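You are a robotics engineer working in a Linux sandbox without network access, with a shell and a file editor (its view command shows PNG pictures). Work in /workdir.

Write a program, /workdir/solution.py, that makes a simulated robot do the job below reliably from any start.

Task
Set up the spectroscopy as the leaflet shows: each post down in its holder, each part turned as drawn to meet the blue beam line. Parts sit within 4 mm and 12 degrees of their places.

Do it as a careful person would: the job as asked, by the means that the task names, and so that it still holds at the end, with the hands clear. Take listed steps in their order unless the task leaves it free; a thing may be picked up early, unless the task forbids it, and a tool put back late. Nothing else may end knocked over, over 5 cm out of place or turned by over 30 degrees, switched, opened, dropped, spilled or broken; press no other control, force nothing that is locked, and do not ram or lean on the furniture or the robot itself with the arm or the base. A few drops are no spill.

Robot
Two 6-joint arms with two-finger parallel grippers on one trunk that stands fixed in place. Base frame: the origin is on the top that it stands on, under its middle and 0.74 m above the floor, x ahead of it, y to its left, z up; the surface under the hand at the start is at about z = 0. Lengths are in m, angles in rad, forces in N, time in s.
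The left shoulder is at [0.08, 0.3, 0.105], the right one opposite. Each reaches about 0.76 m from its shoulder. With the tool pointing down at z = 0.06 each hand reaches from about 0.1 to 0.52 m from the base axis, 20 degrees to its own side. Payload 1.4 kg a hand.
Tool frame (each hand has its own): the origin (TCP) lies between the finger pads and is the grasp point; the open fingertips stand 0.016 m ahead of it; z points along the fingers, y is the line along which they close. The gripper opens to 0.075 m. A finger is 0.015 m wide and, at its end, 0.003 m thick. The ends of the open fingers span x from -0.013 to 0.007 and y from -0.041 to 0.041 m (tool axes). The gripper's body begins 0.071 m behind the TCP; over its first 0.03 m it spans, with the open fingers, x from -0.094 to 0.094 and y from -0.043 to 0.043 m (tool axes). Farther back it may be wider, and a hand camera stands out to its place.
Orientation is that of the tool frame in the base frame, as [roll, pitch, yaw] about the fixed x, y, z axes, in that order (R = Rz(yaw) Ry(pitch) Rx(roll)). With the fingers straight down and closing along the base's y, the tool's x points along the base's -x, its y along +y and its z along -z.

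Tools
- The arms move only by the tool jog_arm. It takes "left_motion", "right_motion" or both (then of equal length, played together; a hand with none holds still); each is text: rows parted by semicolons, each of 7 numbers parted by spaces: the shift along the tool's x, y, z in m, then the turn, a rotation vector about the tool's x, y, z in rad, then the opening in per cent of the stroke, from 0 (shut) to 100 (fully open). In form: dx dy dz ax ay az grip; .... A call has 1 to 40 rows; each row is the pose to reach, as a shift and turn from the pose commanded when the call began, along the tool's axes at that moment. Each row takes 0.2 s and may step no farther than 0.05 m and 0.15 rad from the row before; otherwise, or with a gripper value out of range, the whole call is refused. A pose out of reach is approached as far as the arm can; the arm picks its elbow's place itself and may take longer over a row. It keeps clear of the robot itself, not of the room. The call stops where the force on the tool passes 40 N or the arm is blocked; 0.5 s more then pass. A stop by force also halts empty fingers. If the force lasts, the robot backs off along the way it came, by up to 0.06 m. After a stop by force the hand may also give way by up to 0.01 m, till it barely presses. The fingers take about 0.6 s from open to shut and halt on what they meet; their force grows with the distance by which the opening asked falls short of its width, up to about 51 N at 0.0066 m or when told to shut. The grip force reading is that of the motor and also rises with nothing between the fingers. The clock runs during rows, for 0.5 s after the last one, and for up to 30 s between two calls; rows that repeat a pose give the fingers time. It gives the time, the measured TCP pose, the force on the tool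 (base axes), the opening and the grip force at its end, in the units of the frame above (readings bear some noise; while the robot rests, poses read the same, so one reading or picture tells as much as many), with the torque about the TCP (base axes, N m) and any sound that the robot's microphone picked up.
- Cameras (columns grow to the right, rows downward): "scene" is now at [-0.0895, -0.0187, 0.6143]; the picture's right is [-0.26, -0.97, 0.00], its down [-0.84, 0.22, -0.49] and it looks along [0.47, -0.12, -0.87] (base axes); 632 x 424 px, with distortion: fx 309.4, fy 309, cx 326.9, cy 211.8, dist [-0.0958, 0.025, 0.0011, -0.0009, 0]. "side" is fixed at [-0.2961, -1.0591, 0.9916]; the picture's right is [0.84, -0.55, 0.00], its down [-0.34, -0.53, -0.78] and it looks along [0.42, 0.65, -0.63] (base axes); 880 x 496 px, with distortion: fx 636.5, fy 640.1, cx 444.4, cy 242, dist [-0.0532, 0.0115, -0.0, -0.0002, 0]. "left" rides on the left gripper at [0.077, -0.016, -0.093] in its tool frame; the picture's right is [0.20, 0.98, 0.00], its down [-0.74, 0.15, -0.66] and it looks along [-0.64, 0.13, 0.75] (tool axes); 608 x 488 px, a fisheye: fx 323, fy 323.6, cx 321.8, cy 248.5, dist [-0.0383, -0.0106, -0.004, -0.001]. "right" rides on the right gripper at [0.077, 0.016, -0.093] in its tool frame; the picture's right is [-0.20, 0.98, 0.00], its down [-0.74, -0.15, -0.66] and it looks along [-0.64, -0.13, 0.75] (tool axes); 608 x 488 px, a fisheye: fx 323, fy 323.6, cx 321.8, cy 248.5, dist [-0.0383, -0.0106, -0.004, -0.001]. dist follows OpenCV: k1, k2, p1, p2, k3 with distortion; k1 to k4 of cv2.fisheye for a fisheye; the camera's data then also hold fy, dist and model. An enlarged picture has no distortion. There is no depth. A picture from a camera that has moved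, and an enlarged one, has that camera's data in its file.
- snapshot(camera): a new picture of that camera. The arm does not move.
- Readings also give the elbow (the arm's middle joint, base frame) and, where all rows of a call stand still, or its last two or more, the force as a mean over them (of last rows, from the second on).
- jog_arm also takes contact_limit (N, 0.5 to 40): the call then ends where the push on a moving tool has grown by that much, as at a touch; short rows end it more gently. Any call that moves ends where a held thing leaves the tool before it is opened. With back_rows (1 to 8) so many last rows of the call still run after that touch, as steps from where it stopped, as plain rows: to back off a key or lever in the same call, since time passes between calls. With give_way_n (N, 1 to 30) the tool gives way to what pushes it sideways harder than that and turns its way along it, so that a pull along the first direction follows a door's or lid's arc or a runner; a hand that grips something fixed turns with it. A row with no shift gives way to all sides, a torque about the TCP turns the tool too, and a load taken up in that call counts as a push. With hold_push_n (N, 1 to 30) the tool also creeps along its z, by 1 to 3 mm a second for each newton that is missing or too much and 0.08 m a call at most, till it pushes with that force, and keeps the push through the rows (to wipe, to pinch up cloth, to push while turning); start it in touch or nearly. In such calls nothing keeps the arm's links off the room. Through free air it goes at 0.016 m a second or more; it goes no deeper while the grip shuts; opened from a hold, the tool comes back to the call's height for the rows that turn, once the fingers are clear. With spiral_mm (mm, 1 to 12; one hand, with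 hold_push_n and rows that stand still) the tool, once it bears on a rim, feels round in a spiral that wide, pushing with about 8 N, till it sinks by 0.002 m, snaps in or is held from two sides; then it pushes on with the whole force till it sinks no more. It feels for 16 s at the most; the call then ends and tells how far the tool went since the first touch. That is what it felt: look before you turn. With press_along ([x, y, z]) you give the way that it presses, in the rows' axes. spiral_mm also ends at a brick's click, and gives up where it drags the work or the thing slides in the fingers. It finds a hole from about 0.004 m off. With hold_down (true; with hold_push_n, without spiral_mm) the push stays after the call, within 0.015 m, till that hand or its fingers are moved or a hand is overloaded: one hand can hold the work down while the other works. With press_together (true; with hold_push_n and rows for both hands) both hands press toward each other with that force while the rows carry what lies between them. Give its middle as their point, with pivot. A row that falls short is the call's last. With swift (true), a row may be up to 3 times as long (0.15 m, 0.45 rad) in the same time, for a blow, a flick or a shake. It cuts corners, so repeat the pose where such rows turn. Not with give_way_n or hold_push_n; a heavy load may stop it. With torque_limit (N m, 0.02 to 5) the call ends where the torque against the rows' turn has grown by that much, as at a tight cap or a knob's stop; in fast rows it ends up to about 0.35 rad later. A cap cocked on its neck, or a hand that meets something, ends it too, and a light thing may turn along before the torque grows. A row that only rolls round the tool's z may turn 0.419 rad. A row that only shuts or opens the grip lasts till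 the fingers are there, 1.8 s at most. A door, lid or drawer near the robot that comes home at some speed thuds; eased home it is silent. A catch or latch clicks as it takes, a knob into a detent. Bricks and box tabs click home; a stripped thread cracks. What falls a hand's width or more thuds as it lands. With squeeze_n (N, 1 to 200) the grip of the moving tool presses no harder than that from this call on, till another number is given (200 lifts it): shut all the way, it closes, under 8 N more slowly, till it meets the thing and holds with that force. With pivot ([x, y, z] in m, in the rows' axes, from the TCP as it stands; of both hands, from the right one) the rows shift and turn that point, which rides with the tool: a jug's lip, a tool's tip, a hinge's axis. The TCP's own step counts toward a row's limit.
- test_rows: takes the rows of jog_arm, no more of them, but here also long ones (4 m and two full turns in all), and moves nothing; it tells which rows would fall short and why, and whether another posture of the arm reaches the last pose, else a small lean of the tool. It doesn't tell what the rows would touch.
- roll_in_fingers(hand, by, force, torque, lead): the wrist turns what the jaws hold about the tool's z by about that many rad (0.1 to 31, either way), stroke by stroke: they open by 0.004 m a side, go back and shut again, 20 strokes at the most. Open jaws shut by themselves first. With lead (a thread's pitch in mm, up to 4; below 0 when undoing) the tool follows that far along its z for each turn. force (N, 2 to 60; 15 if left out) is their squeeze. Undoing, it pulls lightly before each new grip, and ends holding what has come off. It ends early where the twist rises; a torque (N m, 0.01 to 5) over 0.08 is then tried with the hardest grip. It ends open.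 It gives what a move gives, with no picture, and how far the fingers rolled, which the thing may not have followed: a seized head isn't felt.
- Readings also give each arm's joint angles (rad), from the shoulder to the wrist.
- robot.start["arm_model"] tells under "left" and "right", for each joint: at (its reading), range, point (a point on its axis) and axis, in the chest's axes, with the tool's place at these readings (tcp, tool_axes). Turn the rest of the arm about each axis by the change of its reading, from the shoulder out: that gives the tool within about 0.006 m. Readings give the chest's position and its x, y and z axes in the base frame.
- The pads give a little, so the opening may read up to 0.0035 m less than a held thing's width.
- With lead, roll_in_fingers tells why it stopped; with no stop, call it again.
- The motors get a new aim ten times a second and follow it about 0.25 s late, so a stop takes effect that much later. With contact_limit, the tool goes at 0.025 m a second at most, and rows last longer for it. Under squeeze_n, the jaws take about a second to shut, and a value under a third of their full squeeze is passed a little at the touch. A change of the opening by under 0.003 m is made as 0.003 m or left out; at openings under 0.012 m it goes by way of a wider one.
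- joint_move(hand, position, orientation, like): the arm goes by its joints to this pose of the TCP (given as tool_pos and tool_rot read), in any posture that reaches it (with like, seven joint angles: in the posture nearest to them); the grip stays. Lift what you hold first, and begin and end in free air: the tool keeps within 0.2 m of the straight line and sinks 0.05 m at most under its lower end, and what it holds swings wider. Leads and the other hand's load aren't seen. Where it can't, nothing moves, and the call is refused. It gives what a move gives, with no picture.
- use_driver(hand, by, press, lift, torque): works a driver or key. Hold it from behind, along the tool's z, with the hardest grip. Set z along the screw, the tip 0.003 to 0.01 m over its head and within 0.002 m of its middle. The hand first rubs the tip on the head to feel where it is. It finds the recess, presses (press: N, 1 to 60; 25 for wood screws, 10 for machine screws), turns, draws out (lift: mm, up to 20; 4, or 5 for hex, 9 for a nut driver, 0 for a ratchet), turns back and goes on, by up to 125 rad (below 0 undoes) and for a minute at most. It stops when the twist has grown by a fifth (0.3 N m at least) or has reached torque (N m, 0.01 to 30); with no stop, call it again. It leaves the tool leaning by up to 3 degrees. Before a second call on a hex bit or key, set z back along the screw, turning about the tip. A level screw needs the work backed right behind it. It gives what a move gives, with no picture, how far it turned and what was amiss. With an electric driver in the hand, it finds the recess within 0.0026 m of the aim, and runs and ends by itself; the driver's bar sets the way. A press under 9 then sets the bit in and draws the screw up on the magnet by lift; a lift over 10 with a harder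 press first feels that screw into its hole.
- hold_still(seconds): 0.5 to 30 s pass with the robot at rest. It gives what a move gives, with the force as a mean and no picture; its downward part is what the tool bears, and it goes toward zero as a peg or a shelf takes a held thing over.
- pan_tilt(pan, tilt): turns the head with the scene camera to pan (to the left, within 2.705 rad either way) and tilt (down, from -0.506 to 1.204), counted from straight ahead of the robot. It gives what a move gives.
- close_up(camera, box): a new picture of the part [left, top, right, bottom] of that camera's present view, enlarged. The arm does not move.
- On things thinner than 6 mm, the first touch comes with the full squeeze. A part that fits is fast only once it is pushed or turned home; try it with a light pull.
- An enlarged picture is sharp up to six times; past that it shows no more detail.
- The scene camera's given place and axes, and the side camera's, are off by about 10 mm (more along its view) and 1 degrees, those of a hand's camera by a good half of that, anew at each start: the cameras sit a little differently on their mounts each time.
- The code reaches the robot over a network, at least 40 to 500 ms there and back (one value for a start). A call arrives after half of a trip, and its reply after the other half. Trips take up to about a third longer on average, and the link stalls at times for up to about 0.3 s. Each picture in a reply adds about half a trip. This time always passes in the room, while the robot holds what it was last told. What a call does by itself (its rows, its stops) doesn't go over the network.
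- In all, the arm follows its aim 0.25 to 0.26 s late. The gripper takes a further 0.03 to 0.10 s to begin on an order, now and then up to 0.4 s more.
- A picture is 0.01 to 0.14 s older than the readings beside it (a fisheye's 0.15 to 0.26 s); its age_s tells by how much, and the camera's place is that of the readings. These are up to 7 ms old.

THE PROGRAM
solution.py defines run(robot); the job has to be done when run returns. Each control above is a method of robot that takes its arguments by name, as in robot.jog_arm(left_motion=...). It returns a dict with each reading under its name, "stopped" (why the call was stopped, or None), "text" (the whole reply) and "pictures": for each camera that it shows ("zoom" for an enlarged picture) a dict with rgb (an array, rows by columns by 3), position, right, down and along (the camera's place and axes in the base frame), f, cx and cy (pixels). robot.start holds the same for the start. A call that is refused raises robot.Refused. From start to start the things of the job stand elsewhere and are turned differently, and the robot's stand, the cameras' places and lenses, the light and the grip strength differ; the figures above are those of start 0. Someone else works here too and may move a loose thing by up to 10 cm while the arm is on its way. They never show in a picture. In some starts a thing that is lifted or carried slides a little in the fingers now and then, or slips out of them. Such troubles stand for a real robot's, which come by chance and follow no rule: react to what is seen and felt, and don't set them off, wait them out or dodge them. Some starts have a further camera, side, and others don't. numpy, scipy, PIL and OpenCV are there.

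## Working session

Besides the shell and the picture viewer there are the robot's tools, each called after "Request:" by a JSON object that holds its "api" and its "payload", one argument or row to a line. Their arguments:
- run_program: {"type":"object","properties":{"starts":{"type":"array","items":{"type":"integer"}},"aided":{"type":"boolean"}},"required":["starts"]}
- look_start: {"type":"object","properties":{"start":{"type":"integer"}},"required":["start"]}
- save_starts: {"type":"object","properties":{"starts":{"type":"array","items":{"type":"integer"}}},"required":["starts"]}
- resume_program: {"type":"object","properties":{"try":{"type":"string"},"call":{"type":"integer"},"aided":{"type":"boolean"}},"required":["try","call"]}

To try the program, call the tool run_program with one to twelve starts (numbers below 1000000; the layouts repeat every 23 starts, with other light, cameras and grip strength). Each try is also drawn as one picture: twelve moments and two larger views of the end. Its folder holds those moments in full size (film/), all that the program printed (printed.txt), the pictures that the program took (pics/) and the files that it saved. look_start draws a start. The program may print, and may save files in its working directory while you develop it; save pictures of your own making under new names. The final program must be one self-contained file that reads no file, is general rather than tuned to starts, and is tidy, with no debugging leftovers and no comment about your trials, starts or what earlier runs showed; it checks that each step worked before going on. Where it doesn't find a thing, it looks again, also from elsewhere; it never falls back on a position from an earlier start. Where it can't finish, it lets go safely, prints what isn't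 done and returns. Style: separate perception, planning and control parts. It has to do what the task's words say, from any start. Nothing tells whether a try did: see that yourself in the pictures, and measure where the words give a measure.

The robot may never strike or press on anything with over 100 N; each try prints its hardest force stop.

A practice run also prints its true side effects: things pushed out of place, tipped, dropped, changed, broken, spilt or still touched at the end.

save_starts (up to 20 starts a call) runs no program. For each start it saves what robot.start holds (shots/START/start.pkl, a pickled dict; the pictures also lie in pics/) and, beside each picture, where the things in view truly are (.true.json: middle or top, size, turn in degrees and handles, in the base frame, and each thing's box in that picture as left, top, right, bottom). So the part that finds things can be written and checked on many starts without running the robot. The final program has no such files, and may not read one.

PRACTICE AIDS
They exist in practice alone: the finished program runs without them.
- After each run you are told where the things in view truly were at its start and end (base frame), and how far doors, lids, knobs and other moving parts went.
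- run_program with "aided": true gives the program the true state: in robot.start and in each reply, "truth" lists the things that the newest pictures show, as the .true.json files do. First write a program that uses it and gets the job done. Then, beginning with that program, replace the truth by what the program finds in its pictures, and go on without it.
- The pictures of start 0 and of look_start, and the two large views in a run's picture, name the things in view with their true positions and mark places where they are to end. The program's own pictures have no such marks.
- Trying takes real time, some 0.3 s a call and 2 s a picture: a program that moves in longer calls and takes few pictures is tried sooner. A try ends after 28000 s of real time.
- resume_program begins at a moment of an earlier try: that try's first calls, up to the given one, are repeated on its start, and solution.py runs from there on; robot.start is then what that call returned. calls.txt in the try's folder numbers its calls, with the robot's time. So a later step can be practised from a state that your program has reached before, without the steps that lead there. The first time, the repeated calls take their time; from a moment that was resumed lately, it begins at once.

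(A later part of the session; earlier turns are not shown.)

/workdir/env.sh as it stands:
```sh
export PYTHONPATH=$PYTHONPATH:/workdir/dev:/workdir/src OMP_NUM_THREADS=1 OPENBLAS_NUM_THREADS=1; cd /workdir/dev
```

```bash
cd /workdir; cat src/hands.py src/job.py
```

```text
from scout import *
#--
# ======================================================================
# Control: picking up and putting down
# ======================================================================

def scatter(spread_x, spread_y, count):
    """Shifts to try, the likeliest first, on a honeycomb so close that one of them finds the way in."""
    shifts = np.array([(x + y % 2 / 2, 0.8 * y, 0) for x in range(-6, 7) for y in range(-4, 5)]) * 1.8 * MM
    return shifts[np.argsort(np.hypot(shifts[:, 0] / spread_x, shifts[:, 1] / spread_y), kind="stable")[:count]]


# For each seat: how deep it is, the height under which a part is surely in, and the shifts to try from its rim.
# Their x runs along the camera's line of sight, or along the cradle.
POST_SEAT = HOLDER_TOP - HOLDER_FLOOR, 25.5 * MM, scatter(1.5, 1, 23)
SEATS = {"cube": (5 * MM, 2.4 * MM, scatter(3.5, 1, 25)),
         "cell": (10 * MM, 4 * MM, np.outer([0, 3, -3, 0, 6, -6], X) * MM),
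         "jacket": (11 * MM, 4.5 * MM, np.outer([0, 1, -1, 0, 2, -2, 1, -1, 3, -3, 4, -4], X) * MM)}


class Hands:
    def __init__(self, scout):
        self.scout, self.world, self.source = scout, scout.world, None

    def lookout(self, arm, part, grasp):
        """Joint angles near a grasp, with room to spare, from which the hand sees the part."""
        space, tool = self.scout.space(arm), part.pose @ grasp.tool
        backed, margins = arm.model.solve(np.array([tool @ pose(-Z * back) for back in (BACK, 0.06, 0.08)]))
        usable = (margins >= min(margins[0], 0.05)) & (np.abs(backed - backed[0]).max(1) < 0.6)
        options = np.array([lift(q, height) for q in backed[usable] for height in (0, 0.02, 0.04)
                            for lift in (space.hoisted, space.raised)])
        points = apply(part.pose, part.shape.hull_points)
        merits = [arm.share_in_sight(q, points) - 0.2 * np.abs(q - backed[0]).max() for q in options]
        return options[np.argmax(ramp(space.clearance(options, arm.opening), -0.02, 0.025) * 3 + merits)]

    def spread(self, arm, opening):
        """Sets the empty fingers to an opening, somewhere where they touch nothing as they move."""
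        space, widths = self.scout.space(arm), np.linspace(arm.width, opening, 5)
        if abs(arm.width - opening) > 2 * MM:
            options = np.array([arm.q] + [space.hoisted(arm.q, height) for height in (0.03, 0.06, 0.1)])
            free = np.flatnonzero(np.min([space.clearance(options, width) for width in widths], axis=0) > 8 * MM)
            if 0 not in free:
                self.scout.go(arm, options[free[0]] if len(free) else PARK)
            arm.grip(opening)

    def approach(self, arm, target):
        """Takes the fingers to just behind a pose; the last stretch, where there is little room, straight on."""
        space, tools = self.scout.space(arm), np.array([target @ pose(-Z * (BACK + k * 13 * MM)) for k in range(4)])
        q, margins = arm.solve(tools)
        room, own, _ = space.gaps(q, arm.opening)
        usable = np.logical_and.accumulate((margins >= min(margins[0], 0.03)) & (own >= min(own[0], 4 * MM))
                                           & (room >= min(room[0], TIGHT)) & (np.abs(q - q[0]).max(1) < 0.6))
        first = np.argmax(np.minimum(room[usable], 7 * MM))
        arm.travel(space.route(q[first], self.scout.random), 0.5, touching=True)
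        tolerance = np.clip(room[0] / 2, 1.2 * MM, 3 * MM)
        return all(arm.reach(tools[number], PAD, tolerance, 0.25) for number in sorted({first, 0}, reverse=True))

    def pick(self, arm, part, grasp, place, opening):
        """Closes the fingers on a part, steering by the hand's camera."""
        scout, planned, name = self.scout, part.pose, part.kind.name
        self.spread(arm, opening)
        scout.go(arm, self.lookout(arm, part, grasp))
        for shift, back in ((5 * MM, BACK), (1.5 * MM, 0.0)):
            scout.inspect(arm, part, shift)
            part.pose = nearest_twin(part, planned)
            target = part.pose @ grasp.tool
            distance, angle = gap(target, planned @ grasp.tool)
            if distance > 15 * MM or angle > 0.2:
                raise Changed(f"the {name} lies differently than planned for")
            q, margins = arm.solve(np.array([target @ pose(-Z * way) for way in np.linspace(0, BACK, 4)]))
            if margins.min() < 0 or scout.space(arm, [part], place.carriers).gaps(q, opening)[0].min() < 0.5 * MM:
                raise Trouble(f"there is no room for the fingers at the {name}")
            if not arm.permits(q[::-1]):
                raise Barred(f"the arm would come too near the robot at the {name}")
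            if not (self.approach(arm, target) if back else arm.reach(target, PAD, 1.2 * MM, 0.25)):
                arm.back_off(BACK / 2)
                raise Barred(f"the hand was held up on its way to the {name}")
        hold = inverse(arm.tool) @ part.pose
        arm.grip(0.0, squeeze_n=part.kind.squeeze)
        trace('closed', arm, part, grasp, target)
        if abs(arm.width - grasp.width) > 5.5 * MM:
            self.let_go(arm, opening)
            part.information = belief(part.pose, 4 * MM, 0.1)[1]
            raise Trouble(f"the fingers did not close on the {name} as they should")
        arm.take(part, grasp, squared(hold, grasp))
        self.source = place

    def lift(self, arm, place):
        """Draws the held part straight up out of its place, and checks that it came along."""
        in_bore = arm.held.kind.has_post and arm.held.pose[2, 2] > 0.95
        arm.straight(shifted(arm.tool, Z * place.lift), 0.2 if in_bore else 0.3, trembling=in_bore)
        self.check_in_hand(arm, self.scout.look(arm, place.pose[:3, 3]))

    def check_in_hand(self, arm, view):
        """Measures how the part sits in the fingers, in which it may have slid."""
        arm.check_hold()
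        part, tool = arm.held, arm.tool
        blockers, expected = self.world.things(but=[part]) + arm.fingers(), tool @ arm.first_hold
        closing, on_pad = tool[:3, 1], apply(tool, PAD)

        def axes_with(direction):
            aside = unit(np.cross(closing, direction))
            return np.c_[aside, closing, np.cross(aside, closing)]

        steady = belief(expected, np.array([1.2, 0.5, 1.9]) * MM, 0.014, axes_with(on_pad - view.pose[:3, 3]))
        where = fit_pose(view, part.shape, tool @ arm.hold, [steady], blockers, 3 * MM)[0]
        score, falling = likeness(view, part.shape, where, blockers)[0], axes_with(-Z)
        trace('steady', score)
        sliding = belief(expected, np.array([3, 1, 8]) * MM, (0.03, 0.3, 0.03), falling)
        starts = [shifted(turned_about(expected, on_pad, turn(closing * angle)), falling[:, 2] * drop * MM)
                  for angle in (-0.5, -0.25, 0, 0.25, 0.5) for drop in (0, 6, 12)]
        if slid := rival_fit(view, part.shape, where, starts, sliding, blockers):
            rival_score = likeness(view, part.shape, slid[0], blockers)[0]
            sunk = pose_error(where, slid[0], part.shape.middle)[2] > 2 * MM
            if rival_score > score + (0.04 if sunk else 0.1):
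                where, score, arm.first_hold = slid[0], rival_score, inverse(tool) @ slid[0]
        trace('inhand', arm, view, where, bool(slid) and where is slid[0], score)
        if score > 0.15:
            arm.hold = inverse(tool) @ where
        part.pose = tool @ arm.hold

    def watch(self, arm, place, learning=False):
        """Looks at the held part and at where it goes."""
        view = self.scout.look(arm, place.pose[:3, 3], learning)
        self.check_in_hand(arm, view)
        if place.final or place.holder is not None:
            self.scout.check_board(arm, view)
        if place.carriers and place.final:
            carrier, height = place.carriers[0], place.pose[2, 3]
            on_carrier = inverse(carrier.pose) @ place.pose
            upright = Thing(carrier.shape, pose(carrier.pose[:3, 3], turn(Z * heading(carrier.pose))), carrier.kind)
            upright.pose[:, 3] = in_holder(self.world, holder_of(self.world, carrier), 0)[:, 3]
            upright.information = belief(upright.pose, (MM, MM, 0.5 * MM), (0.012, 0.012, 0.15))[1]
            score, _, again = refit(view, upright, self.world.things(but=[carrier]) + arm.fingers(), 0.5 * MM)
            trace('update', view, carrier, again, score, _)
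            if score > SEEN:
                carrier.pose = again.pose
                place.pose = carrier.pose @ on_carrier
                place.pose[2, 3] = height

    def put(self, arm, place, opening):
        """Takes the held part to a place and lowers it into it, feeling for the way in where it stands on a rim."""
        part, in_seat = arm.held, place.holder is not None or place.final
        depth, inside, shifts = SEATS.get(part.kind.name, POST_SEAT) if in_seat else (0.0, np.inf, np.zeros((1, 3)))

        def tool_at(height, shift=0.0):
            return shifted(place.pose, Z * height + shift) @ inverse(arm.hold)

        q, margins = arm.model.solve(np.array([tool_at(place.lift), tool_at(0)]))
        if margins.min() < 0:
            raise Changed(f"the place is out of reach with the {part.kind.name} as it is held")
        self.scout.go(arm, q[0], place.carriers)
        self.watch(arm, place, learning=True)
        sight = part.centre - (arm.tool @ arm.model.camera)[:3, 3]
        axes = turn(Z * (np.arctan2(sight[1], sight[0]) if shifts[:, 1].any() else heading(place.pose)))
        above, touches, hindered = depth + (3 * MM if in_seat else 7 * MM), [], 0
        for shift in shifts @ axes.T:
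            arm.reach(tool_at(above, shift), arm.hold[:3, 3], 5 * MM)
            self.watch(arm, place)
            if arrived := arm.reach(tool_at(above, shift), arm.hold[:3, 3], 0.6 * MM):
                leaning = place.holder is not None and arm.tool[2, 2] > -0.85
                if not leaning or self.lower(arm, place, inside + MM, shift) < inside + 1.8 * MM:
                    self.lower(arm, place, inside - 5.5 * MM if in_seat else -2.5 * MM, shift)
            *aside, height = (arm.tool @ arm.hold - place.pose)[:3, 3] - shift
            hindered += not arrived
            if in_seat and (np.hypot(*aside) > 8 * MM or hindered > 2):
                arm.straight(shifted(arm.tool, Z * (place.lift - height)))
                raise Barred(f"the hand was held up with the {part.kind.name}")
            if arrived and place.holder is not None:
                height = self.work_in(arm, place, shift)
            touches.append((height, arm.tool[2, 3]))
            dropped = not part.kind.has_post and np.all(touches[-1] < np.median(touches, axis=0) - 3 * MM)
            if height < inside or dropped:
                return self.press_home(arm, place, opening, shift)
            if height > depth + 14 * MM:
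                break
            above = max(depth, height - MM) + 3 * MM
        arm.straight(tool_at(place.lift))
        raise BoardInDoubt(f"the {part.kind.name} did not go in")

    def lower(self, arm, place, height, shift=0.0):
        """Aims the held part at a height over a place. Gives the height that it gets to."""
        arm.straight(shifted(place.pose, Z * height + shift) @ inverse(arm.hold), 0.15, touching=True, trembling=True)
        arm.check_hold()
        error = pose_error(arm.tool @ arm.hold, place.pose, np.zeros(3))
        trace('down', arm, height, error)
        return error[2]

    def work_in(self, arm, place, shift):
        """Bears straight down on a post at the mouth of its holder while it sinks. Gives the height that it gets to.

        Merely to aim lower would push it aside, the more so the more the hand leans."""
        (depth, inside, _), last = POST_SEAT, np.inf
        offset = (arm.tool @ arm.hold - place.pose)[:3, 3]
        for _ in range(4):
            sinking = inside - MM < offset[2] < min(depth + 6 * MM, last - 0.5 * MM)
            if not sinking or np.linalg.norm((offset - shift)[:2]) > 5 * MM:
                break
            arm.bear_down(shifted(place.pose, offset) @ inverse(arm.hold), arm.hold[:3, 3], 3.5, 17 * MM)
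            arm.check_hold()
            last, offset = offset[2], (arm.tool @ arm.hold - place.pose)[:3, 3]
            trace('bear', (offset * 1e3).round(1))
        return offset[2]

    def press_home(self, arm, place, opening, shift=0.0):
        """Lowers the held part till it bears on its place, and lets go."""
        part = arm.held
        for height in np.array([-2.5, -5.5, -8.5]) * MM:
            reached = self.lower(arm, place, height, shift)
            if height + 1.5 * MM < reached < (np.inf if place.holder is None else 2 * MM):
                break
        seated = place.holder is not None or place.final
        part.pose = place.pose
        part.information = (seated_information(part) if seated else
                            belief(part.pose, (3 * MM, 3 * MM, 0.5 * MM), 0.05)[1])
        arm.follow([arm.q], touching=True, calm=False)
        self.let_go(arm, opening)

    def swing(self, arm, place, angle, opening):
        """Turns the held part where it stands in its holder."""
        axis = place.pose[:3, 3]
        angle += wrap(heading(place.pose) - heading(arm.tool @ arm.hold) - angle)
        turns = np.linspace(0, angle, int(abs(angle) / 0.15) + 2)[1:]
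        if not arm.along([turned_about(arm.tool, axis, turn(Z * a)) for a in turns], 0.6, touching=True):
            arm.check_hold()
            short = heading(arm.tool @ arm.hold) - heading(place.pose)
            place = Place(turned_about(place.pose, axis, turn(Z * short)), holder=place.holder)
        self.press_home(arm, place, opening)

    def let_go(self, arm, opening):
        arm.release()
        arm.grip(opening)
        arm.back_off(BACK)

    def carry_out(self, part, transfer):
        """Makes one transfer and looks at what came of it."""
        arm, riders = transfer.arm, self.world.riders(part)
        opening = min(transfer.openings[1], transfer.grasp.width + 12 * MM)
        if arm.held is None:
            self.pick(arm, part, transfer.grasp, transfer.source, transfer.openings[0])
            if transfer.swing is None:
                self.lift(arm, transfer.source)
        if transfer.swing is None:
            self.put(arm, transfer.target, opening)
        else:
            before = part.pose
            self.swing(arm, transfer.target, transfer.swing, opening)
            for rider in riders:
                rider.pose = part.pose @ inverse(before) @ rider.pose
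        self.scout.inspect(arm, part, 1.5 * MM)
        if transfer.target.final and misfit(part, transfer.target.pose) > 0.9:
            self.scout.find_near(part)


def squared(hold, grasp):
    """A part's pose in the tool frame, once the closing fingers have centred and aligned it."""
    pad = apply(hold @ grasp.tool, PAD)
    hold = turned_about(hold, pad, turn_between((hold @ grasp.tool)[:3, 1], Y))
    return shifted(hold, -Y * pad[1])
from hands import *
#--
# ======================================================================
# The job
# ======================================================================

TRIES_PER_STEP = 16
EASY, HARD = 13.0, 26.0


def distance_to(points, point):
    """Distance from a point to the nearest of the points, seen from above."""
    return np.linalg.norm((np.array(points) - point)[:, :2], axis=1).min()


class Job:
    def __init__(self, robot):
        self.scout = Scout(robot)
        self.world, self.arms, self.hands = self.scout.world, self.scout.arms, Hands(self.scout)
        self.accepted, self.awkward, self.shunned, self.tries = set(), set(), [], dict.fromkeys(STEPS, 0)

    def is_done(self, name):
        """Whether a step is met. Once it was, or after many tries, the task's own limits are enough."""
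        lenient = name in self.accepted or self.tries[name] > TRIES_PER_STEP // 3
        return part_of(self.world, name, 1.5 if lenient else 1.0) is not None

    def planner(self, part, ignored=()):
        shunned = [entry for kind, *entry in self.shunned if kind is part.kind]
        grasps = grasps_of(part.kind, MANY_DIRECTIONS if part.kind in self.awkward else FEW_DIRECTIONS)
        return Planner(self.world, self.arms, self.scout.space, part, grasps, shunned, ignored)

    def spare_parts(self, name):
        """The parts that no other step has taken."""
        taken = [part_of(self.world, other, 1.5) for other in STEPS if other != name]
        return [part for part in self.world.parts if part not in taken]

    def plan(self, name):
        """The cost of a step, the part to take for it, and that part's transfers.

        A kind of part that proves awkward is given a finer choice of grasps from then on."""
        parts = [part for part in self.spare_parts(name) if part.kind is STEPS[name][0]]
        goals, best = goals_of(self.world, name), (np.inf, None, [])
        planners = [self.planner(part) for part in [part for part in parts if part.held] or parts]
        for thorough, planner in [(thorough, planner) for thorough in (False, True) for planner in planners]:
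            if not thorough or best[0] > EASY:
                cost, transfers = planner.plan(goals, thorough)
                best = min(best, (cost, planner.part, transfers), key=lambda plan: plan[0])
        trace('plan', name, best)
        if best[0] > HARD and parts and STEPS[name][0] not in self.awkward:
            self.awkward.add(STEPS[name][0])
            return self.plan(name)
        return best

    def plan_aside(self, part, points):
        """A plan for leaving a part somewhere else, well away from the points."""
        planner = self.planner(part)
        places = [place for place in planner.spare_places() if distance_to(points, place.pose[:3, 3]) > 0.15]
        transfers = planner.leave(places)
        return sum(transfer.cost for transfer in transfers) if transfers else np.inf, part, transfers

    def plan_room(self, name):
        """A plan for moving aside a part that is in the way of a step, a loose one if that will do."""
        spare, goals = self.spare_parts(name), goals_of(self.world, name)
        for others in (spare, self.world.parts):
            for part in (part for part in spare if part.kind is STEPS[name][0]):
                ends = [part.centre, goals[0].pose[:3, 3]]
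                near = sorted((other for other in others if other is not part and other not in goals[0].carriers
                               and distance_to(ends, other.centre) < 0.14),
                              key=lambda other: distance_to(ends, other.centre))[:4]
                for group in [[other] for other in near] + [near[:count] for count in range(2, len(near) + 1)]:
                    for other in group if self.planner(part, group).plan(goals, True)[1] else ():
                        if (plan := self.plan_aside(other, ends))[2]:
                            trace('plan', 'room for ' + name, plan)
                            return plan
        return np.inf, None, []

    def forestall(self):
        """Moves aside, while there is room, any part that those set up before it would hem in."""
        world, seats = self.world, [holder.centre for holder in self.world.holders]
        for part in [part for part in world.parts if distance_to(seats, part.centre) < 0.14]:
            last = max(number for number, step in enumerate(STEPS.values()) if step[0] is part.kind)
            world.foreseen = [Thing(kind.shape, goals_of(world, name)[0].pose)
                              for name, (kind, _, _) in list(STEPS.items())[:last] if kind.has_post]
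            later, world.foreseen = self.planner(part).cost_of_picking(), []
            if later > 7 and part in world.parts:
                cost, _, transfers = self.plan_aside(part, seats)
                trace('plan', 'early %s, later %.1f, now' % (part.kind.name, later), (cost, part, transfers))
                if later > cost + 3:
                    self.attempt(part, transfers[0])
                    self.set_down()

    def attempt(self, part, transfer):
        """Makes a transfer, and puts right what is known of the table if it fails."""
        try:
            self.hands.carry_out(part, transfer)
        except Trouble as trouble:
            print(trouble)
            arm = transfer.arm
            tool = transfer.target.pose @ inverse(arm.hold) if arm.held else part.pose @ transfer.grasp.tool
            self.shunned.append((part.kind, arm, tool, trouble.cost))
            if isinstance(trouble, Lost):
                self.scout.find_again(trouble.part)
            if isinstance(trouble, BoardInDoubt):
                self.scout.find_board_again()

    def set_down(self):
        """Frees the hands: what they hold goes back to where it came from, or to any free place."""
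        for arm in self.arms:
            for _ in range(5):
                if arm.held:
                    planner, source = self.planner(arm.held), self.hands.source
                    blindly = Transfer(arm, arm.grasp, None, source, [arm.hold_width + 10 * MM] * 2)
                    self.attempt(arm.held, (planner.leave([source] + planner.spare_places()) or [blindly])[0])

    def do_step(self, name, limit):
        """Works at a step for as long as there is a plan for it that costs less than the limit."""
        failures, self.scout.board_confirmed = 0, False
        while not self.is_done(name) and goals_of(self.world, name) and self.tries[name] < TRIES_PER_STEP:
            cost, part, transfers = self.plan(name)
            holding = any(arm.held for arm in self.arms)
            if not transfers and not holding and limit == np.inf:
                cost, part, transfers = self.plan_room(name)
            if not holding and not cost < limit:
                break
            self.tries[name] += 1
            if transfers:
                self.attempt(part, transfers[0])
            failures = failures + 1 if any(arm.held for arm in self.arms) else 0
            if failures > 3 or not transfers or part.kind is not STEPS[name][0]:
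                self.set_down()
        self.set_down()
        if self.is_done(name):
            self.accepted.add(name)

    def do_stage(self, names):
        """Does the steps of one of the leaflet's pictures. A hard one waits till the others have made room."""
        for limit, doubting in ((EASY + 6, False), (100.0, True), (np.inf, False), (np.inf, True), (np.inf, False)):
            for name in names:
                try:
                    self.do_step(name, limit)
                    if doubting and not self.is_done(name) and goals_of(self.world, name):
                        self.scout.look_again([part for part in self.spare_parts(name) if part.kind is STEPS[name][0]],
                                              limit == np.inf)
                        self.do_step(name, limit)
                except Trouble as trouble:
                    print(trouble)
                    self.tries[name] += 1

    def run(self):
        self.scout.survey()
        self.forestall()
        for _ in range(3):
            for names in STAGES:
                self.do_stage(names)
            self.scout.review()
            if all(map(self.is_done, STEPS)):
                break

    def finish(self):
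        """Lets go of everything and takes the hands clear."""
        if self.world.plate:
            self.set_down()
        for arm in self.arms:
            self.scout.park(arm)


def run(robot):
    job = Job(robot)
    for phase in (job.run, job.finish):
        try:
            phase()
        except Exception as error:
            trace('error')
            print(f"Could not go on: {error}")
    undone = [name for name in STEPS if job.world.plate is None or not job.is_done(name)]
    print("Not done: " + ", ".join(undone) if undone else "All parts are set up.")
```

```bash
cd /workdir; cat src/parts.py src/goals.py
```

```text
from shape import *
#--
# ======================================================================
# The kit: shapes in mm, with the origin under the middle, z up and the front toward +y
# ======================================================================

SIGNS = (-1, 1)


def post(length):
    return rod(2, (0, 0), (0, length), 6.35, "steel", (0.8, 0))


def square(half_x, half_y, z):
    return [(-half_x, -half_y, z), (half_x, -half_y, z), (half_x, half_y, z), (-half_x, half_y, z)]


def mirror_shape():
    pieces = [post(53), block((-22, 22), (-6.9, 6.9), (53, 69.2), "red", 2),
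              block((5.8, 22), (-6.9, 6.9), (53, 97), "red", 2),
              block((-20.4, 20.4), (11.5, 20.4), (54.6, 95.4), "red", 2),
              rod(1, (0, 75), (20.4, 24.4), 14.1, "black")]
    for s in SIGNS:
        pieces += [rod(1, (14 * s, 75 + 14 * s), (-20.5, 11.5), 2.8, "steel", sides=16),
                   rod(1, (14 * s, 75 + 14 * s), (-30.3, -20.5), 7.2, "steel", sides=16)]
    return Shape(pieces, [outline(circle(1, (0, 75), 24.4, 11.5), Y)])


def cube_table_shape():
    wall = [(x, s * y, z) for s in SIGNS for x, y, z in
            ((16, 14, 65), (16, 14, 70), (15, 15, 65), (15, 15, 70), (10.4, 10.4, 65), (10.4, 10.4, 68.8),
             (11.4, 11.4, 70))]
    floor = [corner for z in (55.4, 65) for corner in square(16, 14, z) + square(14, 16, z)]
    walls = [solid(np.round(np.array(wall) @ turn(Z * k * np.pi / 2), 6), "purple") for k in range(4)]
    return Shape([post(55.4), solid(floor, "purple")] + walls)


def detector_shape():
    return Shape([post(56.7), block((-18, 18), (-10.8, 10.8), (56.7, 93.8), "green", 1),
                  rod(2, (0, 0), (93.8, 105), 5, "steel", sides=16), rod(1, (0, 75), (10.8, 16.2), 12.2, "steel")],
                 [outline(circle(1, (0, 75), 16.2, 5), Y)])


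def collimator_shape():
    return Shape([post(58), block((-17, 17), (-5.9, 5.9), (58, 92), "blue", 1.1),
                  rod(1, (0, 75), (-14, 15.9), 6.1, "steel", sides=16),
                  rod(1, (0, 75), (-24.2, -14), 4.6, "green", sides=16)])


def waveplate_shape():
    return Shape([post(52), block((-8, 8), (-6, 6), (52, 55), "black"), rod(1, (0, 75), (-6, 6), 21, "gold", sides=32),
                  rod(1, (0, 75), (-7.5, 7.5), 18.25, "gold")],
                 [outline(circle(1, (0, 75), 7.5 * s, 9), s * Y) for s in SIGNS])


def iris_shape():
    return Shape([post(56.8), block((-7, 7), (-5, 5), (56.8, 60), "black"),
                  rod(1, (0, 75.2), (-5, 5), 17, "black", sides=32), rod(2, (0, 0), (91, 101), 2, "steel", sides=16)],
                 [outline(circle(1, (0, 75.2), 5 * s, 11), s * Y) for s in SIGNS])


def vees(xs, floor, paint):
    """The four wedges on which the cell lies."""
    return [solid([(s * x, t * y, floor + z) for x in xs for y, z in ((4.4, 0), (14.3, 10.1), (18.5, 5.9), (12.6, 0))],
                  paint) for s in SIGNS for t in SIGNS]


def cradle_shape():
    ends = [block(sorted((40 * s, 43 * s)), (-18, 18), (60.5, 70.9), "steel") for s in SIGNS]
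    return Shape([post(55.9), block((-43, 43), (-18, 18), (55.9, 60.5), "steel")] + ends
                 + vees((27.2, 38.1), 60.5, "steel"))


def jacket_shape():
    walls = [block((-26.5, 26.5), sorted((17.5 * s, 13.4 * s)), (0, 31.5), "orange") for s in SIGNS]
    return Shape([block((-26.5, 26.5), (-17.5, 17.5), (27.2, 31.5), "orange")] + walls,
                 [outline(square(21.5, 13.2, 31.5), Z)])


def cell_shape():
    bands = [rod(0, (0, 12.7), sorted((18.2 * s, 24 * s)), 12.8, "gold") for s in SIGNS]
    return Shape([rod(0, (0, 12.7), (-37.5, 37.5), 12.65, "glass")] + bands)


def cube_shape():
    line = [(9.4 * s + 0.6 * t, -9.4 * s + 0.6 * t, z) for s in SIGNS for t in SIGNS for z in (19.9, 20.2)]
    return Shape([block((-10, 10), (-10, 10), (0, 20), "glass"), solid(line, "black")], spacing=1.2 * MM)


class Kind:
    """A kind of part. Each grip is (point between the pads, closing axis, width, cost)."""

    def __init__(self, name, shape, paint, fold, grips, squeeze=200, has_post=True, stands=True, rests=None):
        self.name, self.shape, self.paint, self.fold = name, shape, paint, fold
        self.squeeze, self.has_post, self.stands = squeeze, has_post, stands
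        self.grips = [(np.array(point) * MM, axis, width * MM, cost) for point, axis, width, cost in grips]
        self.symmetries = [pose(rotation=turn(Z * k * 2 * np.pi / fold)) for k in range(fold)]
        self.usual_rests = rests or [np.eye(3)]
        self.other_rests = []
        for rest in shape.resting_turns() if name != "cell" else [turn(Y * np.pi / 2)]:
            if all(rest[2] @ (other @ twin[:3, :3])[2] < 0.97
                   for other in self.usual_rests + self.other_rests for twin in self.symmetries):
                self.other_rests.append(rest)


def mirror_grips():
    return ([((17, -4.95, 92), Y, 50.7, 0.5), ((-17, -4.95, 58), Y, 50.7, 1.0), ((15, 6.75, 65), Y, 27.3, 0.8),
             ((-14, 15.95, 89), Y, 8.9, 1.5), ((0, 0, 64), X, 44, 0.2), ((0, 17, 88), X, 40.8, 0),
             ((0, 16, 75), X, 40.8, 0.2), ((17.5, 0, 75), Z, 44, 0.8)]
            + [((x, 17, 75), Z, 40.8, 0.8) for x in (-14, 0, 14)])


def make_kinds():
    by_post, by_post_end = ([((0, 0, z), spin @ X, 12.7, cost) for spin in spins(12, np.pi)]
                            for z, cost in ((43, 2.5), (20, 4)))
    cell_grips = [((x, 0, 12.7), spin @ Y, 25.4, abs(x) / 10) for x in (0, -21, 21)
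                  for spin in (turn(X * roll) for roll in np.arange(-4, 5) * np.pi / 12)]
    cradle_grips = ([((x, 0, 58), turn(X * roll) @ Y, 36, 6 * abs(roll) + abs(x) / 12)
                     for x, roll in ((0, 0), (0, -0.25), (0, 0.25), (-16, 0), (16, 0))]
                    + [((35.1 * s, 12 * t, 72), X, 15.8, 3) for s in SIGNS for t in SIGNS])
    cube_grips = ([((0, 0, 15.5), axis, 20, 0) for axis in (X, Y)] + [((0, 0, 10), Z, 20, 2)]
                  + [(4.5 * s * np.cross(Z, axis) + Z * z, axis, 20, 1) for axis in (X, Y) for s in SIGNS
                     for z in (5.5, 14.5)])
    jacket_grips = [((0, 0, 24), Y, 35, 0), ((0, 0, 27), X, 53, 1.5), ((0, 0, 8), Y, 35, 2)] + [
        (point, axis, width, 1.5) for s in SIGNS for point, axis, width in
        (((17 * s, 0, 24), Y, 35), ((0, 15.4 * s, 24), X, 53), ((0, 15.4 * s, 8), X, 53))]
    kinds = [
        Kind("mirror", mirror_shape(), "red", 1, mirror_grips() + by_post, stands=False,
             rests=[turn(-Y * np.pi / 2), np.eye(3), turn(-X * np.pi / 2)]),
        Kind("cradle", cradle_shape(), None, 2, cradle_grips + by_post + by_post_end),
        Kind("cube table", cube_table_shape(), "purple", 4,
             [((0, 0, 62), axis, 32, 0) for axis in (X, Y)] + by_post + by_post_end),
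        Kind("detector", detector_shape(), "green", 1,
             [((0, 0, 82), X, 36, 0), ((0, 0, 72), X, 36, 0.2), ((0, 2.7, 81), Y, 27, 1.5)]
             + [((13 * s, 0, 89), Y, 21.6, 1.2) for s in SIGNS] + by_post),
        Kind("iris", iris_shape(), "black", 2,
             [((0, 0, 87), Y, 10, 0), ((0, 0, 75), X, 34, 0.8)]
             + [((10 * s, 0, 82), Y, 10, 0.5) for s in SIGNS] + by_post),
        Kind("waveplate", waveplate_shape(), "gold", 2,
             [((0, 0, 87), Y, 15, 0), ((0, 0, 75), X, 42, 0.8)]
             + [((10 * s, 0, 83), Y, 15, 0.5) for s in SIGNS] + by_post),
        Kind("collimator", collimator_shape(), "blue", 1,
             [((0, 0, 80), X, 34, 0)] + [((13 * s, 0, 86), Y, 11.8, 0.8) for s in SIGNS] + by_post),
        Kind("cube", cube_shape(), None, 2, cube_grips, 15, has_post=False),
        Kind("cell", cell_shape(), "gold", 2, cell_grips, 12, has_post=False),
        Kind("jacket", jacket_shape(), "orange", 2, jacket_grips, 20, has_post=False)]
    return {kind.name: kind for kind in kinds}


KINDS = make_kinds()
# The turns of the cube about its middle that put its line on each diagonal of each face.
CUBE_TURNS = [turned_about(np.eye(4), 10 * MM * Z, turn(face * np.pi / 2) @ turn(Z * diagonal * np.pi / 2))
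              for face in (0 * X, X, -X, Y, -Y, 2 * X) for diagonal in (0, 1)]

# The breadboard, with x to the right and y to the top of the leaflet's view from above.
BOARD_TOP, HOLDER_TOP, HOLDER_FLOOR = 20.7 * MM, 55.7 * MM, 25.7 * MM
DOTS = np.array([(x, y, 21) for x in np.arange(-137.5, 140, 25) for y in np.arange(-100, 101, 25)]) * MM

# The leaflet's steps in order, four to a picture. Each has a kind of part; either its holder, or its height on
# the parts that bear it; and the turn in degrees that takes the kind's front (+y) to where it is drawn.
STEPS = {name: (KINDS["mirror" if "mirror" in name else name], seat, degrees) for name, seat, degrees in (
    ("end mirror", (-128, 72), -90), ("cradle", (-42, 72), 0), ("cube table", (42, 72), 0),
    ("back mirror", (121, 88), 135), ("front mirror", (121, -88), 45), ("detector", (42, 0), 0),
    ("cube", (65, "cube table"), 0), ("cell", (63.1, "cradle"), 0),
    ("iris", (38, -72), 90), ("waveplate", (-38, -72), 90), ("collimator", (-115, -72), -90),
    ("jacket", (61.4, "cradle", "cell"), 0))}
STAGES = [list(STEPS)[first:first + 4] for first in range(0, len(STEPS), 4)]
HOLDERS = np.array([seat for kind, seat, _ in STEPS.values() if kind.has_post]) * MM

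PLATE = Shape([block((-150, 150), (-112.5, 112.5), (8, 20.7), "grey")], spacing=8 * MM)
HOLDER = Shape([rod(2, (0, 0), (20.7, 55.7), 12, "black")], spacing=4 * MM)
BOARD = Shape(PLATE.pieces + [rod(2, seat / MM, (20.7, 55.7), 12, "black", sides=12) for seat in HOLDERS],
              spacing=5 * MM)
STANDS = [Shape([block((-x, x), (-y, y), (0, 26), "black")], spacing=6 * MM) for x, y in ((68, 103), (66, 60))]
CELL_REST = Shape([block((-28, 28), (-19, 19), (0, 4.4), "black")] + vees((19, 28), 4.4, "black"))
STANDS.append(CELL_REST)
IN_STAND, ON_CELL_REST = 4 * MM, 7.3 * MM
LOADED_CELL_REST = Shape(CELL_REST.pieces + [(corners + Z * ON_CELL_REST, paint)
                                             for corners, paint in KINDS["cell"].shape.pieces])
LEAN = turn(Y * np.radians(28))
LEAFLET = Shape([solid([LEAN @ (x, y, z) for x in (0, 2) for y in (-210, 210) for z in (1, 302)], "grey")],
                [outline([LEAN @ corner for corner in ((0, -y, 7), (0, y, 7), (0, y, z), (0, -y, z))], LEAN @ -X)
                 for y, z in ((202, 140), (67.5, 271))], spacing=12 * MM)


class Thing:
    """A shape at a pose. It hides from a camera what lies within its halo."""

    def __init__(self, shape, where, kind=None, halo=0.8 * MM):
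        self.shape, self.pose, self.kind, self.halo = shape, where, kind, halo
        self.information, self.seen_in, self.held = np.diag([1e6] * 3 + [1e5] * 3), None, False

    @property
    def centre(self):
        return apply(self.pose, self.shape.middle)

    def clouds(self):
        return [apply(self.pose, corners) for corners, _ in self.shape.pieces]
from plan import *
#--
# ======================================================================
# Planning, part 3: what the leaflet asks for
# ======================================================================

def nearest_twin(part, wanted):
    """Among the poses that look the same as a part's, the one nearest to a wanted pose."""
    where = min((part.pose @ twin for twin in part.kind.symmetries), key=lambda p: gap(p, wanted)[1])
    if part.kind.name == "cell":
        roll = turn_vector(inverse(where) @ wanted)[0]
        where = where @ turned_about(np.eye(4), part.shape.middle, turn(X * roll))
    return where


def misfit(part, goal):
    """How far a part is from a goal, as a share of what is aimed at, which is well inside the task's limits."""
    error = pose_error(nearest_twin(part, goal), goal, part.shape.middle)
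    return max(np.linalg.norm(error[:2]) / (3 * MM), error[2] / (3 * MM), -error[2] / (6 * MM),
               np.linalg.norm(error[3:]) / 0.1)


def goals_of(world, name):
    """The places that meet a step of the leaflet; none, while the part that bears them is not set up."""
    kind, seat, degrees = STEPS[name]
    if kind.has_post:
        number = int(np.argmin(np.linalg.norm(HOLDERS - np.array(seat) * MM, axis=1)))
        return [Place(in_holder(world, number, np.radians(degrees)) @ twin, holder=number, final=True)
                for twin in kind.symmetries]
    carriers = [part_of(world, other, 2.0) for other in seat[1:]]
    if not all(carriers):
        return []
    period = 2 * np.pi / carriers[0].kind.fold
    drawn = heading(world.board) + np.radians(degrees) - heading(carriers[0].pose)
    where = carriers[0].pose @ pose(Z * seat[0] * MM, turn(Z * period * round(drawn / period)))
    where[2, 3] = HOLDER_FLOOR + seat[0] * MM
    return [Place(where @ twin, carriers=carriers, final=True) for twin in kind.symmetries]


def part_of(world, name, tolerance):
    """The part that meets a step of the leaflet, or None."""
    return next((part for goal in goals_of(world, name)[:1] for part in world.parts
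                 if part.kind is STEPS[name][0] and not part.held and misfit(part, goal.pose) < tolerance), None)
```

```bash
cd /workdir; . ./env.sh; cat ev.sh lg.sh; W=170 ./lg.sh 032_start141 "PLAN jacket" 120 | head -150
```

```text
#!/bin/bash
# ev.sh run pattern before after : events round the prints
grep -v " mv \|cand\|calshot\|dots\|registered\|holders\|refused\|\]      " /workdir/runs/$1/log.txt | cut -c1-${W:-150} | grep -B${3:-4} -A${4:-6} "PRINT.*$2"
#!/bin/bash
# lg.sh run from-pattern lines : log without moves
grep -v " mv \|cand\|calshot\|dots\|registered\|holders" /workdir/runs/$1/log.txt | grep -A ${3:-30} -m1 "$2" | cut -c1-${W:-150}
[1133 1274] PLAN jacket 12.3 R w35/43/51 lean 29/29 goal
[1141 1289]   update jacket 0.73 sight 1.00 [0.4 0.  0.1] [-0.1  0.2 -0.1] at [ 401.5 -215.5   15.1] v102_jacket
[1145 1295]   update jacket 0.73 sight 1.00 [ 0.2 -0.   0.2] [ 0.1  0.1 -0.1] at [ 401.6 -215.5   15.3] v103_jacket
[1152 1305]  closed jacket width 34.9 of 35.0 [ 0.1  1.  -0.1] [ 0.2 -0.   0.1]
[1157 1308]   inhand 0.72 0.72 [ 0.1 -0.4 -0.3] [ 0.2  0.1 -0.2] v104_held
[1163 1314] PRINT the jacket slipped out of the fingers
[1199 1357] world 3 1 []
[1199 1357]      mirror [133.3  56.   75.3] [0. 0. 1.] -95
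[1199 1357]      mirror [388.5  49.9  73.7] [ 0. -0.  1.] 129
[1199 1357]      mirror [ 370.8 -129.8   73.6] [ 0. -0.  1.] 39
[1199 1357]      cube table [305.6  39.6  60.7] [0. 0. 1.] 84
[1199 1357]      detector [299.2 -29.2  77.5] [ 0. -0.  1.] -6
[1199 1357]      waveplate [212.3 -96.   73.4] [-0.  0.  1.] 84
[1199 1357]      collimator [130.9 -88.1  70.7] [-0.  0.  1.] -96
[1199 1357]      cell [221.7  47.5 102.7] [0. 0. 1.] 175
[1199 1357]      iris [ 287.7 -103.1   76. ] [-0. -0.  1.] 86
[1199 1357]      cube [305.6  40.1 100. ] [-0.  -0.1  1. ] 174
[1199 1357]      cradle [221.1  47.8  61.1] [ 0. -0.  1.] 175
[1199 1357]      jacket [ 387.9 -179.3   20.4] [ 0.4 -0.   0.9] 92
[1200 1357] PLAN jacket 10.0 R w35/51/51 lean 8/29 goal
[1206 1366]   update jacket 0.36 sight 0.40 [-1.8 -0.4  0.9] [-0.3  0.   0.1] at [ 386.2 -179.7   21.3] v105_jacket
[1207 1366]    route 18 lack 3.5
[1214 1378]   update jacket 0.09 sight 0.33 [-1.8  0.3 -0.3] [-0.1  0.1  0. ] at [ 384.4 -179.4   21. ] v106_jacket
[1214 1378] PRINT the jacket is not where it was
[1250 1423] world 3 1 []
[1250 1423]      mirror [133.3  56.   75.3] [0. 0. 1.] -95
[1250 1423]      mirror [388.5  49.9  73.7] [ 0. -0.  1.] 129
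[1250 1423]      mirror [ 370.8 -129.8   73.6] [ 0. -0.  1.] 39
[1250 1423]      cube table [305.6  39.6  60.7] [0. 0. 1.] 84
[1250 1423]      detector [299.2 -29.2  77.5] [ 0. -0.  1.] -6
[1250 1423]      waveplate [212.3 -96.   73.4] [-0.  0.  1.] 84
[1250 1423]      collimator [130.9 -88.1  70.7] [-0.  0.  1.] -96
[1250 1423]      cell [221.7  47.5 102.7] [0. 0. 1.] 175
[1250 1423]      iris [ 287.7 -103.1   76. ] [-0. -0.  1.] 86
[1250 1423]      cube [305.6  40.1 100. ] [-0.  -0.1  1. ] 174
[1250 1423]      cradle [221.1  47.8  61.1] [ 0. -0.  1.] 175
[1250 1423]      jacket [ 390.3 -180.3   17.2] [ 0.4 -0.   0.9] 92
[1251 1423] PLAN jacket 8.3 R w35/51/51 lean 36/14 goal
[1259 1435]   update jacket 0.20 sight 1.00 [-5.2  1.8 -3.9] [ 0.4 -0.4  0.9] at [ 385.2 -178.5   13.4] v107_jacket
[1259 1435] PRINT the jacket is not where it was
[1297 1481] world 3 1 []
[1297 1481]      mirror [133.3  56.   75.3] [0. 0. 1.] -95
[1297 1481]      mirror [388.5  49.9  73.7] [ 0. -0.  1.] 129
[1297 1481]      mirror [ 370.8 -129.8   73.6] [ 0. -0.  1.] 39
[1297 1481]      cube table [305.6  39.6  60.7] [0. 0. 1.] 84
[1297 1481]      detector [299.2 -29.2  77.5] [ 0. -0.  1.] -6
[1297 1481]      waveplate [212.3 -96.   73.4] [-0.  0.  1.] 84
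[1297 1481]      collimator [130.9 -88.1  70.7] [-0.  0.  1.] -96
[1297 1481]      cell [221.7  47.5 102.7] [0. 0. 1.] 175
[1297 1481]      iris [ 287.7 -103.1   76. ] [-0. -0.  1.] 86
[1297 1481]      cube [305.6  40.1 100. ] [-0.  -0.1  1. ] 174
[1297 1481]      cradle [221.1  47.8  61.1] [ 0. -0.  1.] 175
[1297 1481]      jacket [ 382.3 -180.9   18.3] [0.3 0.  1. ] 93
[1297 1481] PLAN jacket 8.0 R w35/51/51 lean 31/14 goal
[1301 1486]   update jacket 0.37 sight 0.94 [1.1 3.3 2.2] [  4.5 -13.7  -1.4] at [ 383.4 -177.6   20.5] v108_jacket
[1301 1486] PRINT the jacket lies differently than planned for
[1302 1486] PLAN jacket 10.0 R w35/51/51 lean 37/14 goal
[1310 1499]   update jacket 0.42 sight 1.00 [ 1.5 21.1  3.5] [13.2  7.6  4.9] at [ 384.9 -156.5   23.9] v109_jacket
[1310 1499] PRINT the jacket lies differently than planned for
[1311 1499] PLAN jacket 9.9 R w35/51/51 lean 20/14 goal
[1318 1512]   update jacket 0.39 sight 0.72 [ -3.2 -24.9 -11.6] [-15.5   0.6  -1.8] at [ 381.7 -181.4   12.3] v110_jacket
[1318 1512] PRINT the jacket lies differently than planned for
[1319 1512] PLAN jacket 12.2 R w35/51/51 lean 34/14 goal
[1327 1525]   update jacket 0.17 sight 1.00 [ 3.9 -0.2 -0.2] [ 0.6 -0.2 -0.7] at [ 385.6 -181.6   12.2] v111_jacket
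[1327 1525] PRINT the jacket is not where it was
[1364 1568] world 3 1 []
[1364 1568]      mirror [133.3  56.   75.3] [0. 0. 1.] -95
[1364 1568]      mirror [388.5  49.9  73.7] [ 0. -0.  1.] 129
[1364 1568]      mirror [ 370.8 -129.8   73.6] [ 0. -0.  1.] 39
[1364 1568]      cube table [305.6  39.6  60.7] [0. 0. 1.] 84
[1364 1568]      detector [299.2 -29.2  77.5] [ 0. -0.  1.] -6
[1364 1568]      waveplate [212.3 -96.   73.4] [-0.  0.  1.] 84
[1364 1568]      collimator [130.9 -88.1  70.7] [-0.  0.  1.] -96
[1364 1568]      cell [221.7  47.5 102.7] [0. 0. 1.] 175
[1364 1568]      iris [ 287.7 -103.1   76. ] [-0. -0.  1.] 86
[1364 1568]      cube [305.6  40.1 100. ] [-0.  -0.1  1. ] 174
[1364 1568]      cradle [221.1  47.8  61.1] [ 0. -0.  1.] 175
[1364 1568]      jacket [ 392.3 -182.2   14.4] [ 0.4 -0.1  0.9] 96
[1365 1568] PLAN jacket 12.5 R w35/51/51 lean 11/14 goal
[1369 1574]   update jacket 0.41 sight 0.73 [-5.4 -0.7 -0. ] [-0.5 -0.4 -0.4] at [ 386.9 -182.8   14.4] v112_jacket
[1376 1581]   update jacket 0.47 sight 0.66 [0. 0. 0.] [-0.3 -0.1  0. ] at [ 386.9 -182.8   14.4] v113_jacket
[1382 1589]  closed jacket width 30.7 of 35.0 [ 0.7  0.5 -0.6] [ 0.1  0.1 -0. ]
[1387 1592]   inhand 0.32 0.32 [-0.1 -0.9 -3.7] [-0.7  0.1 -0. ] v114_held
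[1390 1592]    route 176 lack 8.1
[1401 1604]   inhand 0.25 0.42 SLID [ 3.1 -0.2 -3.4] [ 0.1 -4.8  0.3] v115_held
[1401 1604]   update cradle 0.28 sight 0.41 [1.1 0.2 0.2] [-0.2 -0.6  0.2] at [222.2  48.   61.3] v116_cradle
[1414 1611]   inhand 0.51 0.51 [ 0.8 -0.   0.7] [-0.1  1.9  0.2] v117_held
[1414 1611]   update cradle 0.27 sight 0.38 [ 0.7 -0.5  0.2] [ 0.1  0.1 -0.6] at [222.9  47.5  61.5] v118_cradle
[1430 1620] PRINT the jacket did not go in
[1445 1627] boards [(0.0004917640437507326, 0.003780904873034821), (0.00026323977408034623, 0.0008816668883973415)]
[1445 1627] PLAN jacket 8.5 R w35/0/51 lean 10/12 table, R w35/51/51 lean 15/14 goal
[1454 1642]   inhand 0.54 0.54 [-0.   0.   0.1] [ 0.1 -0.2  0.1] v119_held
[1458 1646]   inhand 0.53 0.53 [ 0.  0. -0.] [ 0. -0. -0.] v120_held
[1464 1654]  down to -2.5 [ 0.1 -0.1 -0.2] [-0.  -0.1 -0. ] F [-1.9  0.1 -0.8]
[1466 1656]  down to -2.5 [-0.1  0.2 -0.2] [ 0.1 -0.1  0.1] F [-2.  -0.2  0.4]
[1471 1662]   update jacket 0.41 sight 1.00 [-11.    4.8   4.4] [-0.6  1.8 -1.1] at [ 189.  -225.2   20.2] v121_jacket
[1471 1662] PLAN jacket 3.9 R w35/51/51 lean 16/14 goal
[1474 1668]   update jacket 0.35 sight 0.99 [-1.9 -1.3  3.3] [-1.5  3.5 -0.3] at [ 187.  -226.5   23.5] v122_jacket
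[1479 1674]   update jacket 0.37 sight 0.99 [0. 0. 0.] [ 1.8 -0.4  0. ] at [ 187.  -226.5   23.5] v123_jacket
[1483 1683]  closed jacket width 31.4 of 35.0 [-0.1 -0.3  0.5] [-0.2 -0.  -0.1]
[1487 1686]   inhand 0.30 0.51 SLID [-3.4  1.6  2.8] [ 0.6 -5.   0.1] v124_held
[1500 1698]   inhand 0.32 0.32 [0.7 0.6 1.7] [0.4 0.1 0.1] v125_held
[1500 1698]   update cradle 0.43 sight 0.35 [-2.   0.4 -0.3] [-0.1 -0.5 -0. ] at [221.   47.9  61.2] v126_cradle
[1508 1702]   inhand 0.39 0.39 [-0.5 -0.2  1.2] [-0.4 -0.6  0.4] v127_held
[1508 1702]   update cradle 0.45 sight 0.27 [ 0.8  0.1 -0.1] [-0.   0.1 -0.2] at [221.7  48.1  61.1] v128_cradle
[1519 1708] PRINT the jacket did not go in
[1531 1714] boards [(0.0005504368832247772, 0.003351619552545359), (0.00036170419055244277, 0.0003736188269423505)]
[1531 1714] PLAN jacket 5.9 R w35/0/51 lean 22/20 goal
[1539 1727]   inhand 0.37 0.37 [ 0.4  0.1 -0.3] [0.  0.5 0.2] v129_held
[1539 1727]   update cradle 0.22 sight 0.24 [-0.1 -0.4  0.1] [ 0.2 -0.1 -1.4] at [221.6  47.6  61.2] v130_cradle
[1546 1731]   inhand 0.36 0.36 [-0.4 -0.2  0.3] [-0.1 -0.6 -0.2] v131_held
[1546 1731]   update cradle 0.46 sight 0.25 [-0.3  0.1 -0.1] [-0.1 -0.   0.4] at [221.3  47.7  61.1] v132_cradle
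[1555 1737] PRINT the hand was held up with the jacket
[1556 1737] PLAN jacket 10.7 R w35/0/51 lean 23/20 table, L w35/51/51 lean 30/30 goal
[1571 1751]   inhand 0.47 0.47 [ 0.4 -0.  -0.4] [ 0.   0.3 -0. ] v133_held
[1575 1754]   inhand 0.52 0.52 [ 0.1  0.1 -0.1] [0.  0.  0.1] v134_held
[1581 1763]  down to -2.5 [1.1 0.4 6. ] [ 0.7 -0.2 -0.2] F [ 3.  -1.8  6.6]
[1583 1765]  down to -2.5 [1.1 0.2 5.5] [ 0.7 -0.1 -0.6] F [ 3.6 -2.5  6.4]
[1588 1771]   update jacket 0.44 sight 0.98 [1.7 1.5 6.5] [ 1.9  5.  -0.8] at [ 201.7 -228.5   22.2] v135_jacket
[1588 1771] PLAN jacket 6.3 L w35/51/51 lean 25/30 goal
[1599 1790]   update jacket 0.32 sight 1.00 [-0.9  0.8 -0.8] [-1.7 -3.2  0.4] at [ 200.7 -227.7   21.4] v136_jacket
```

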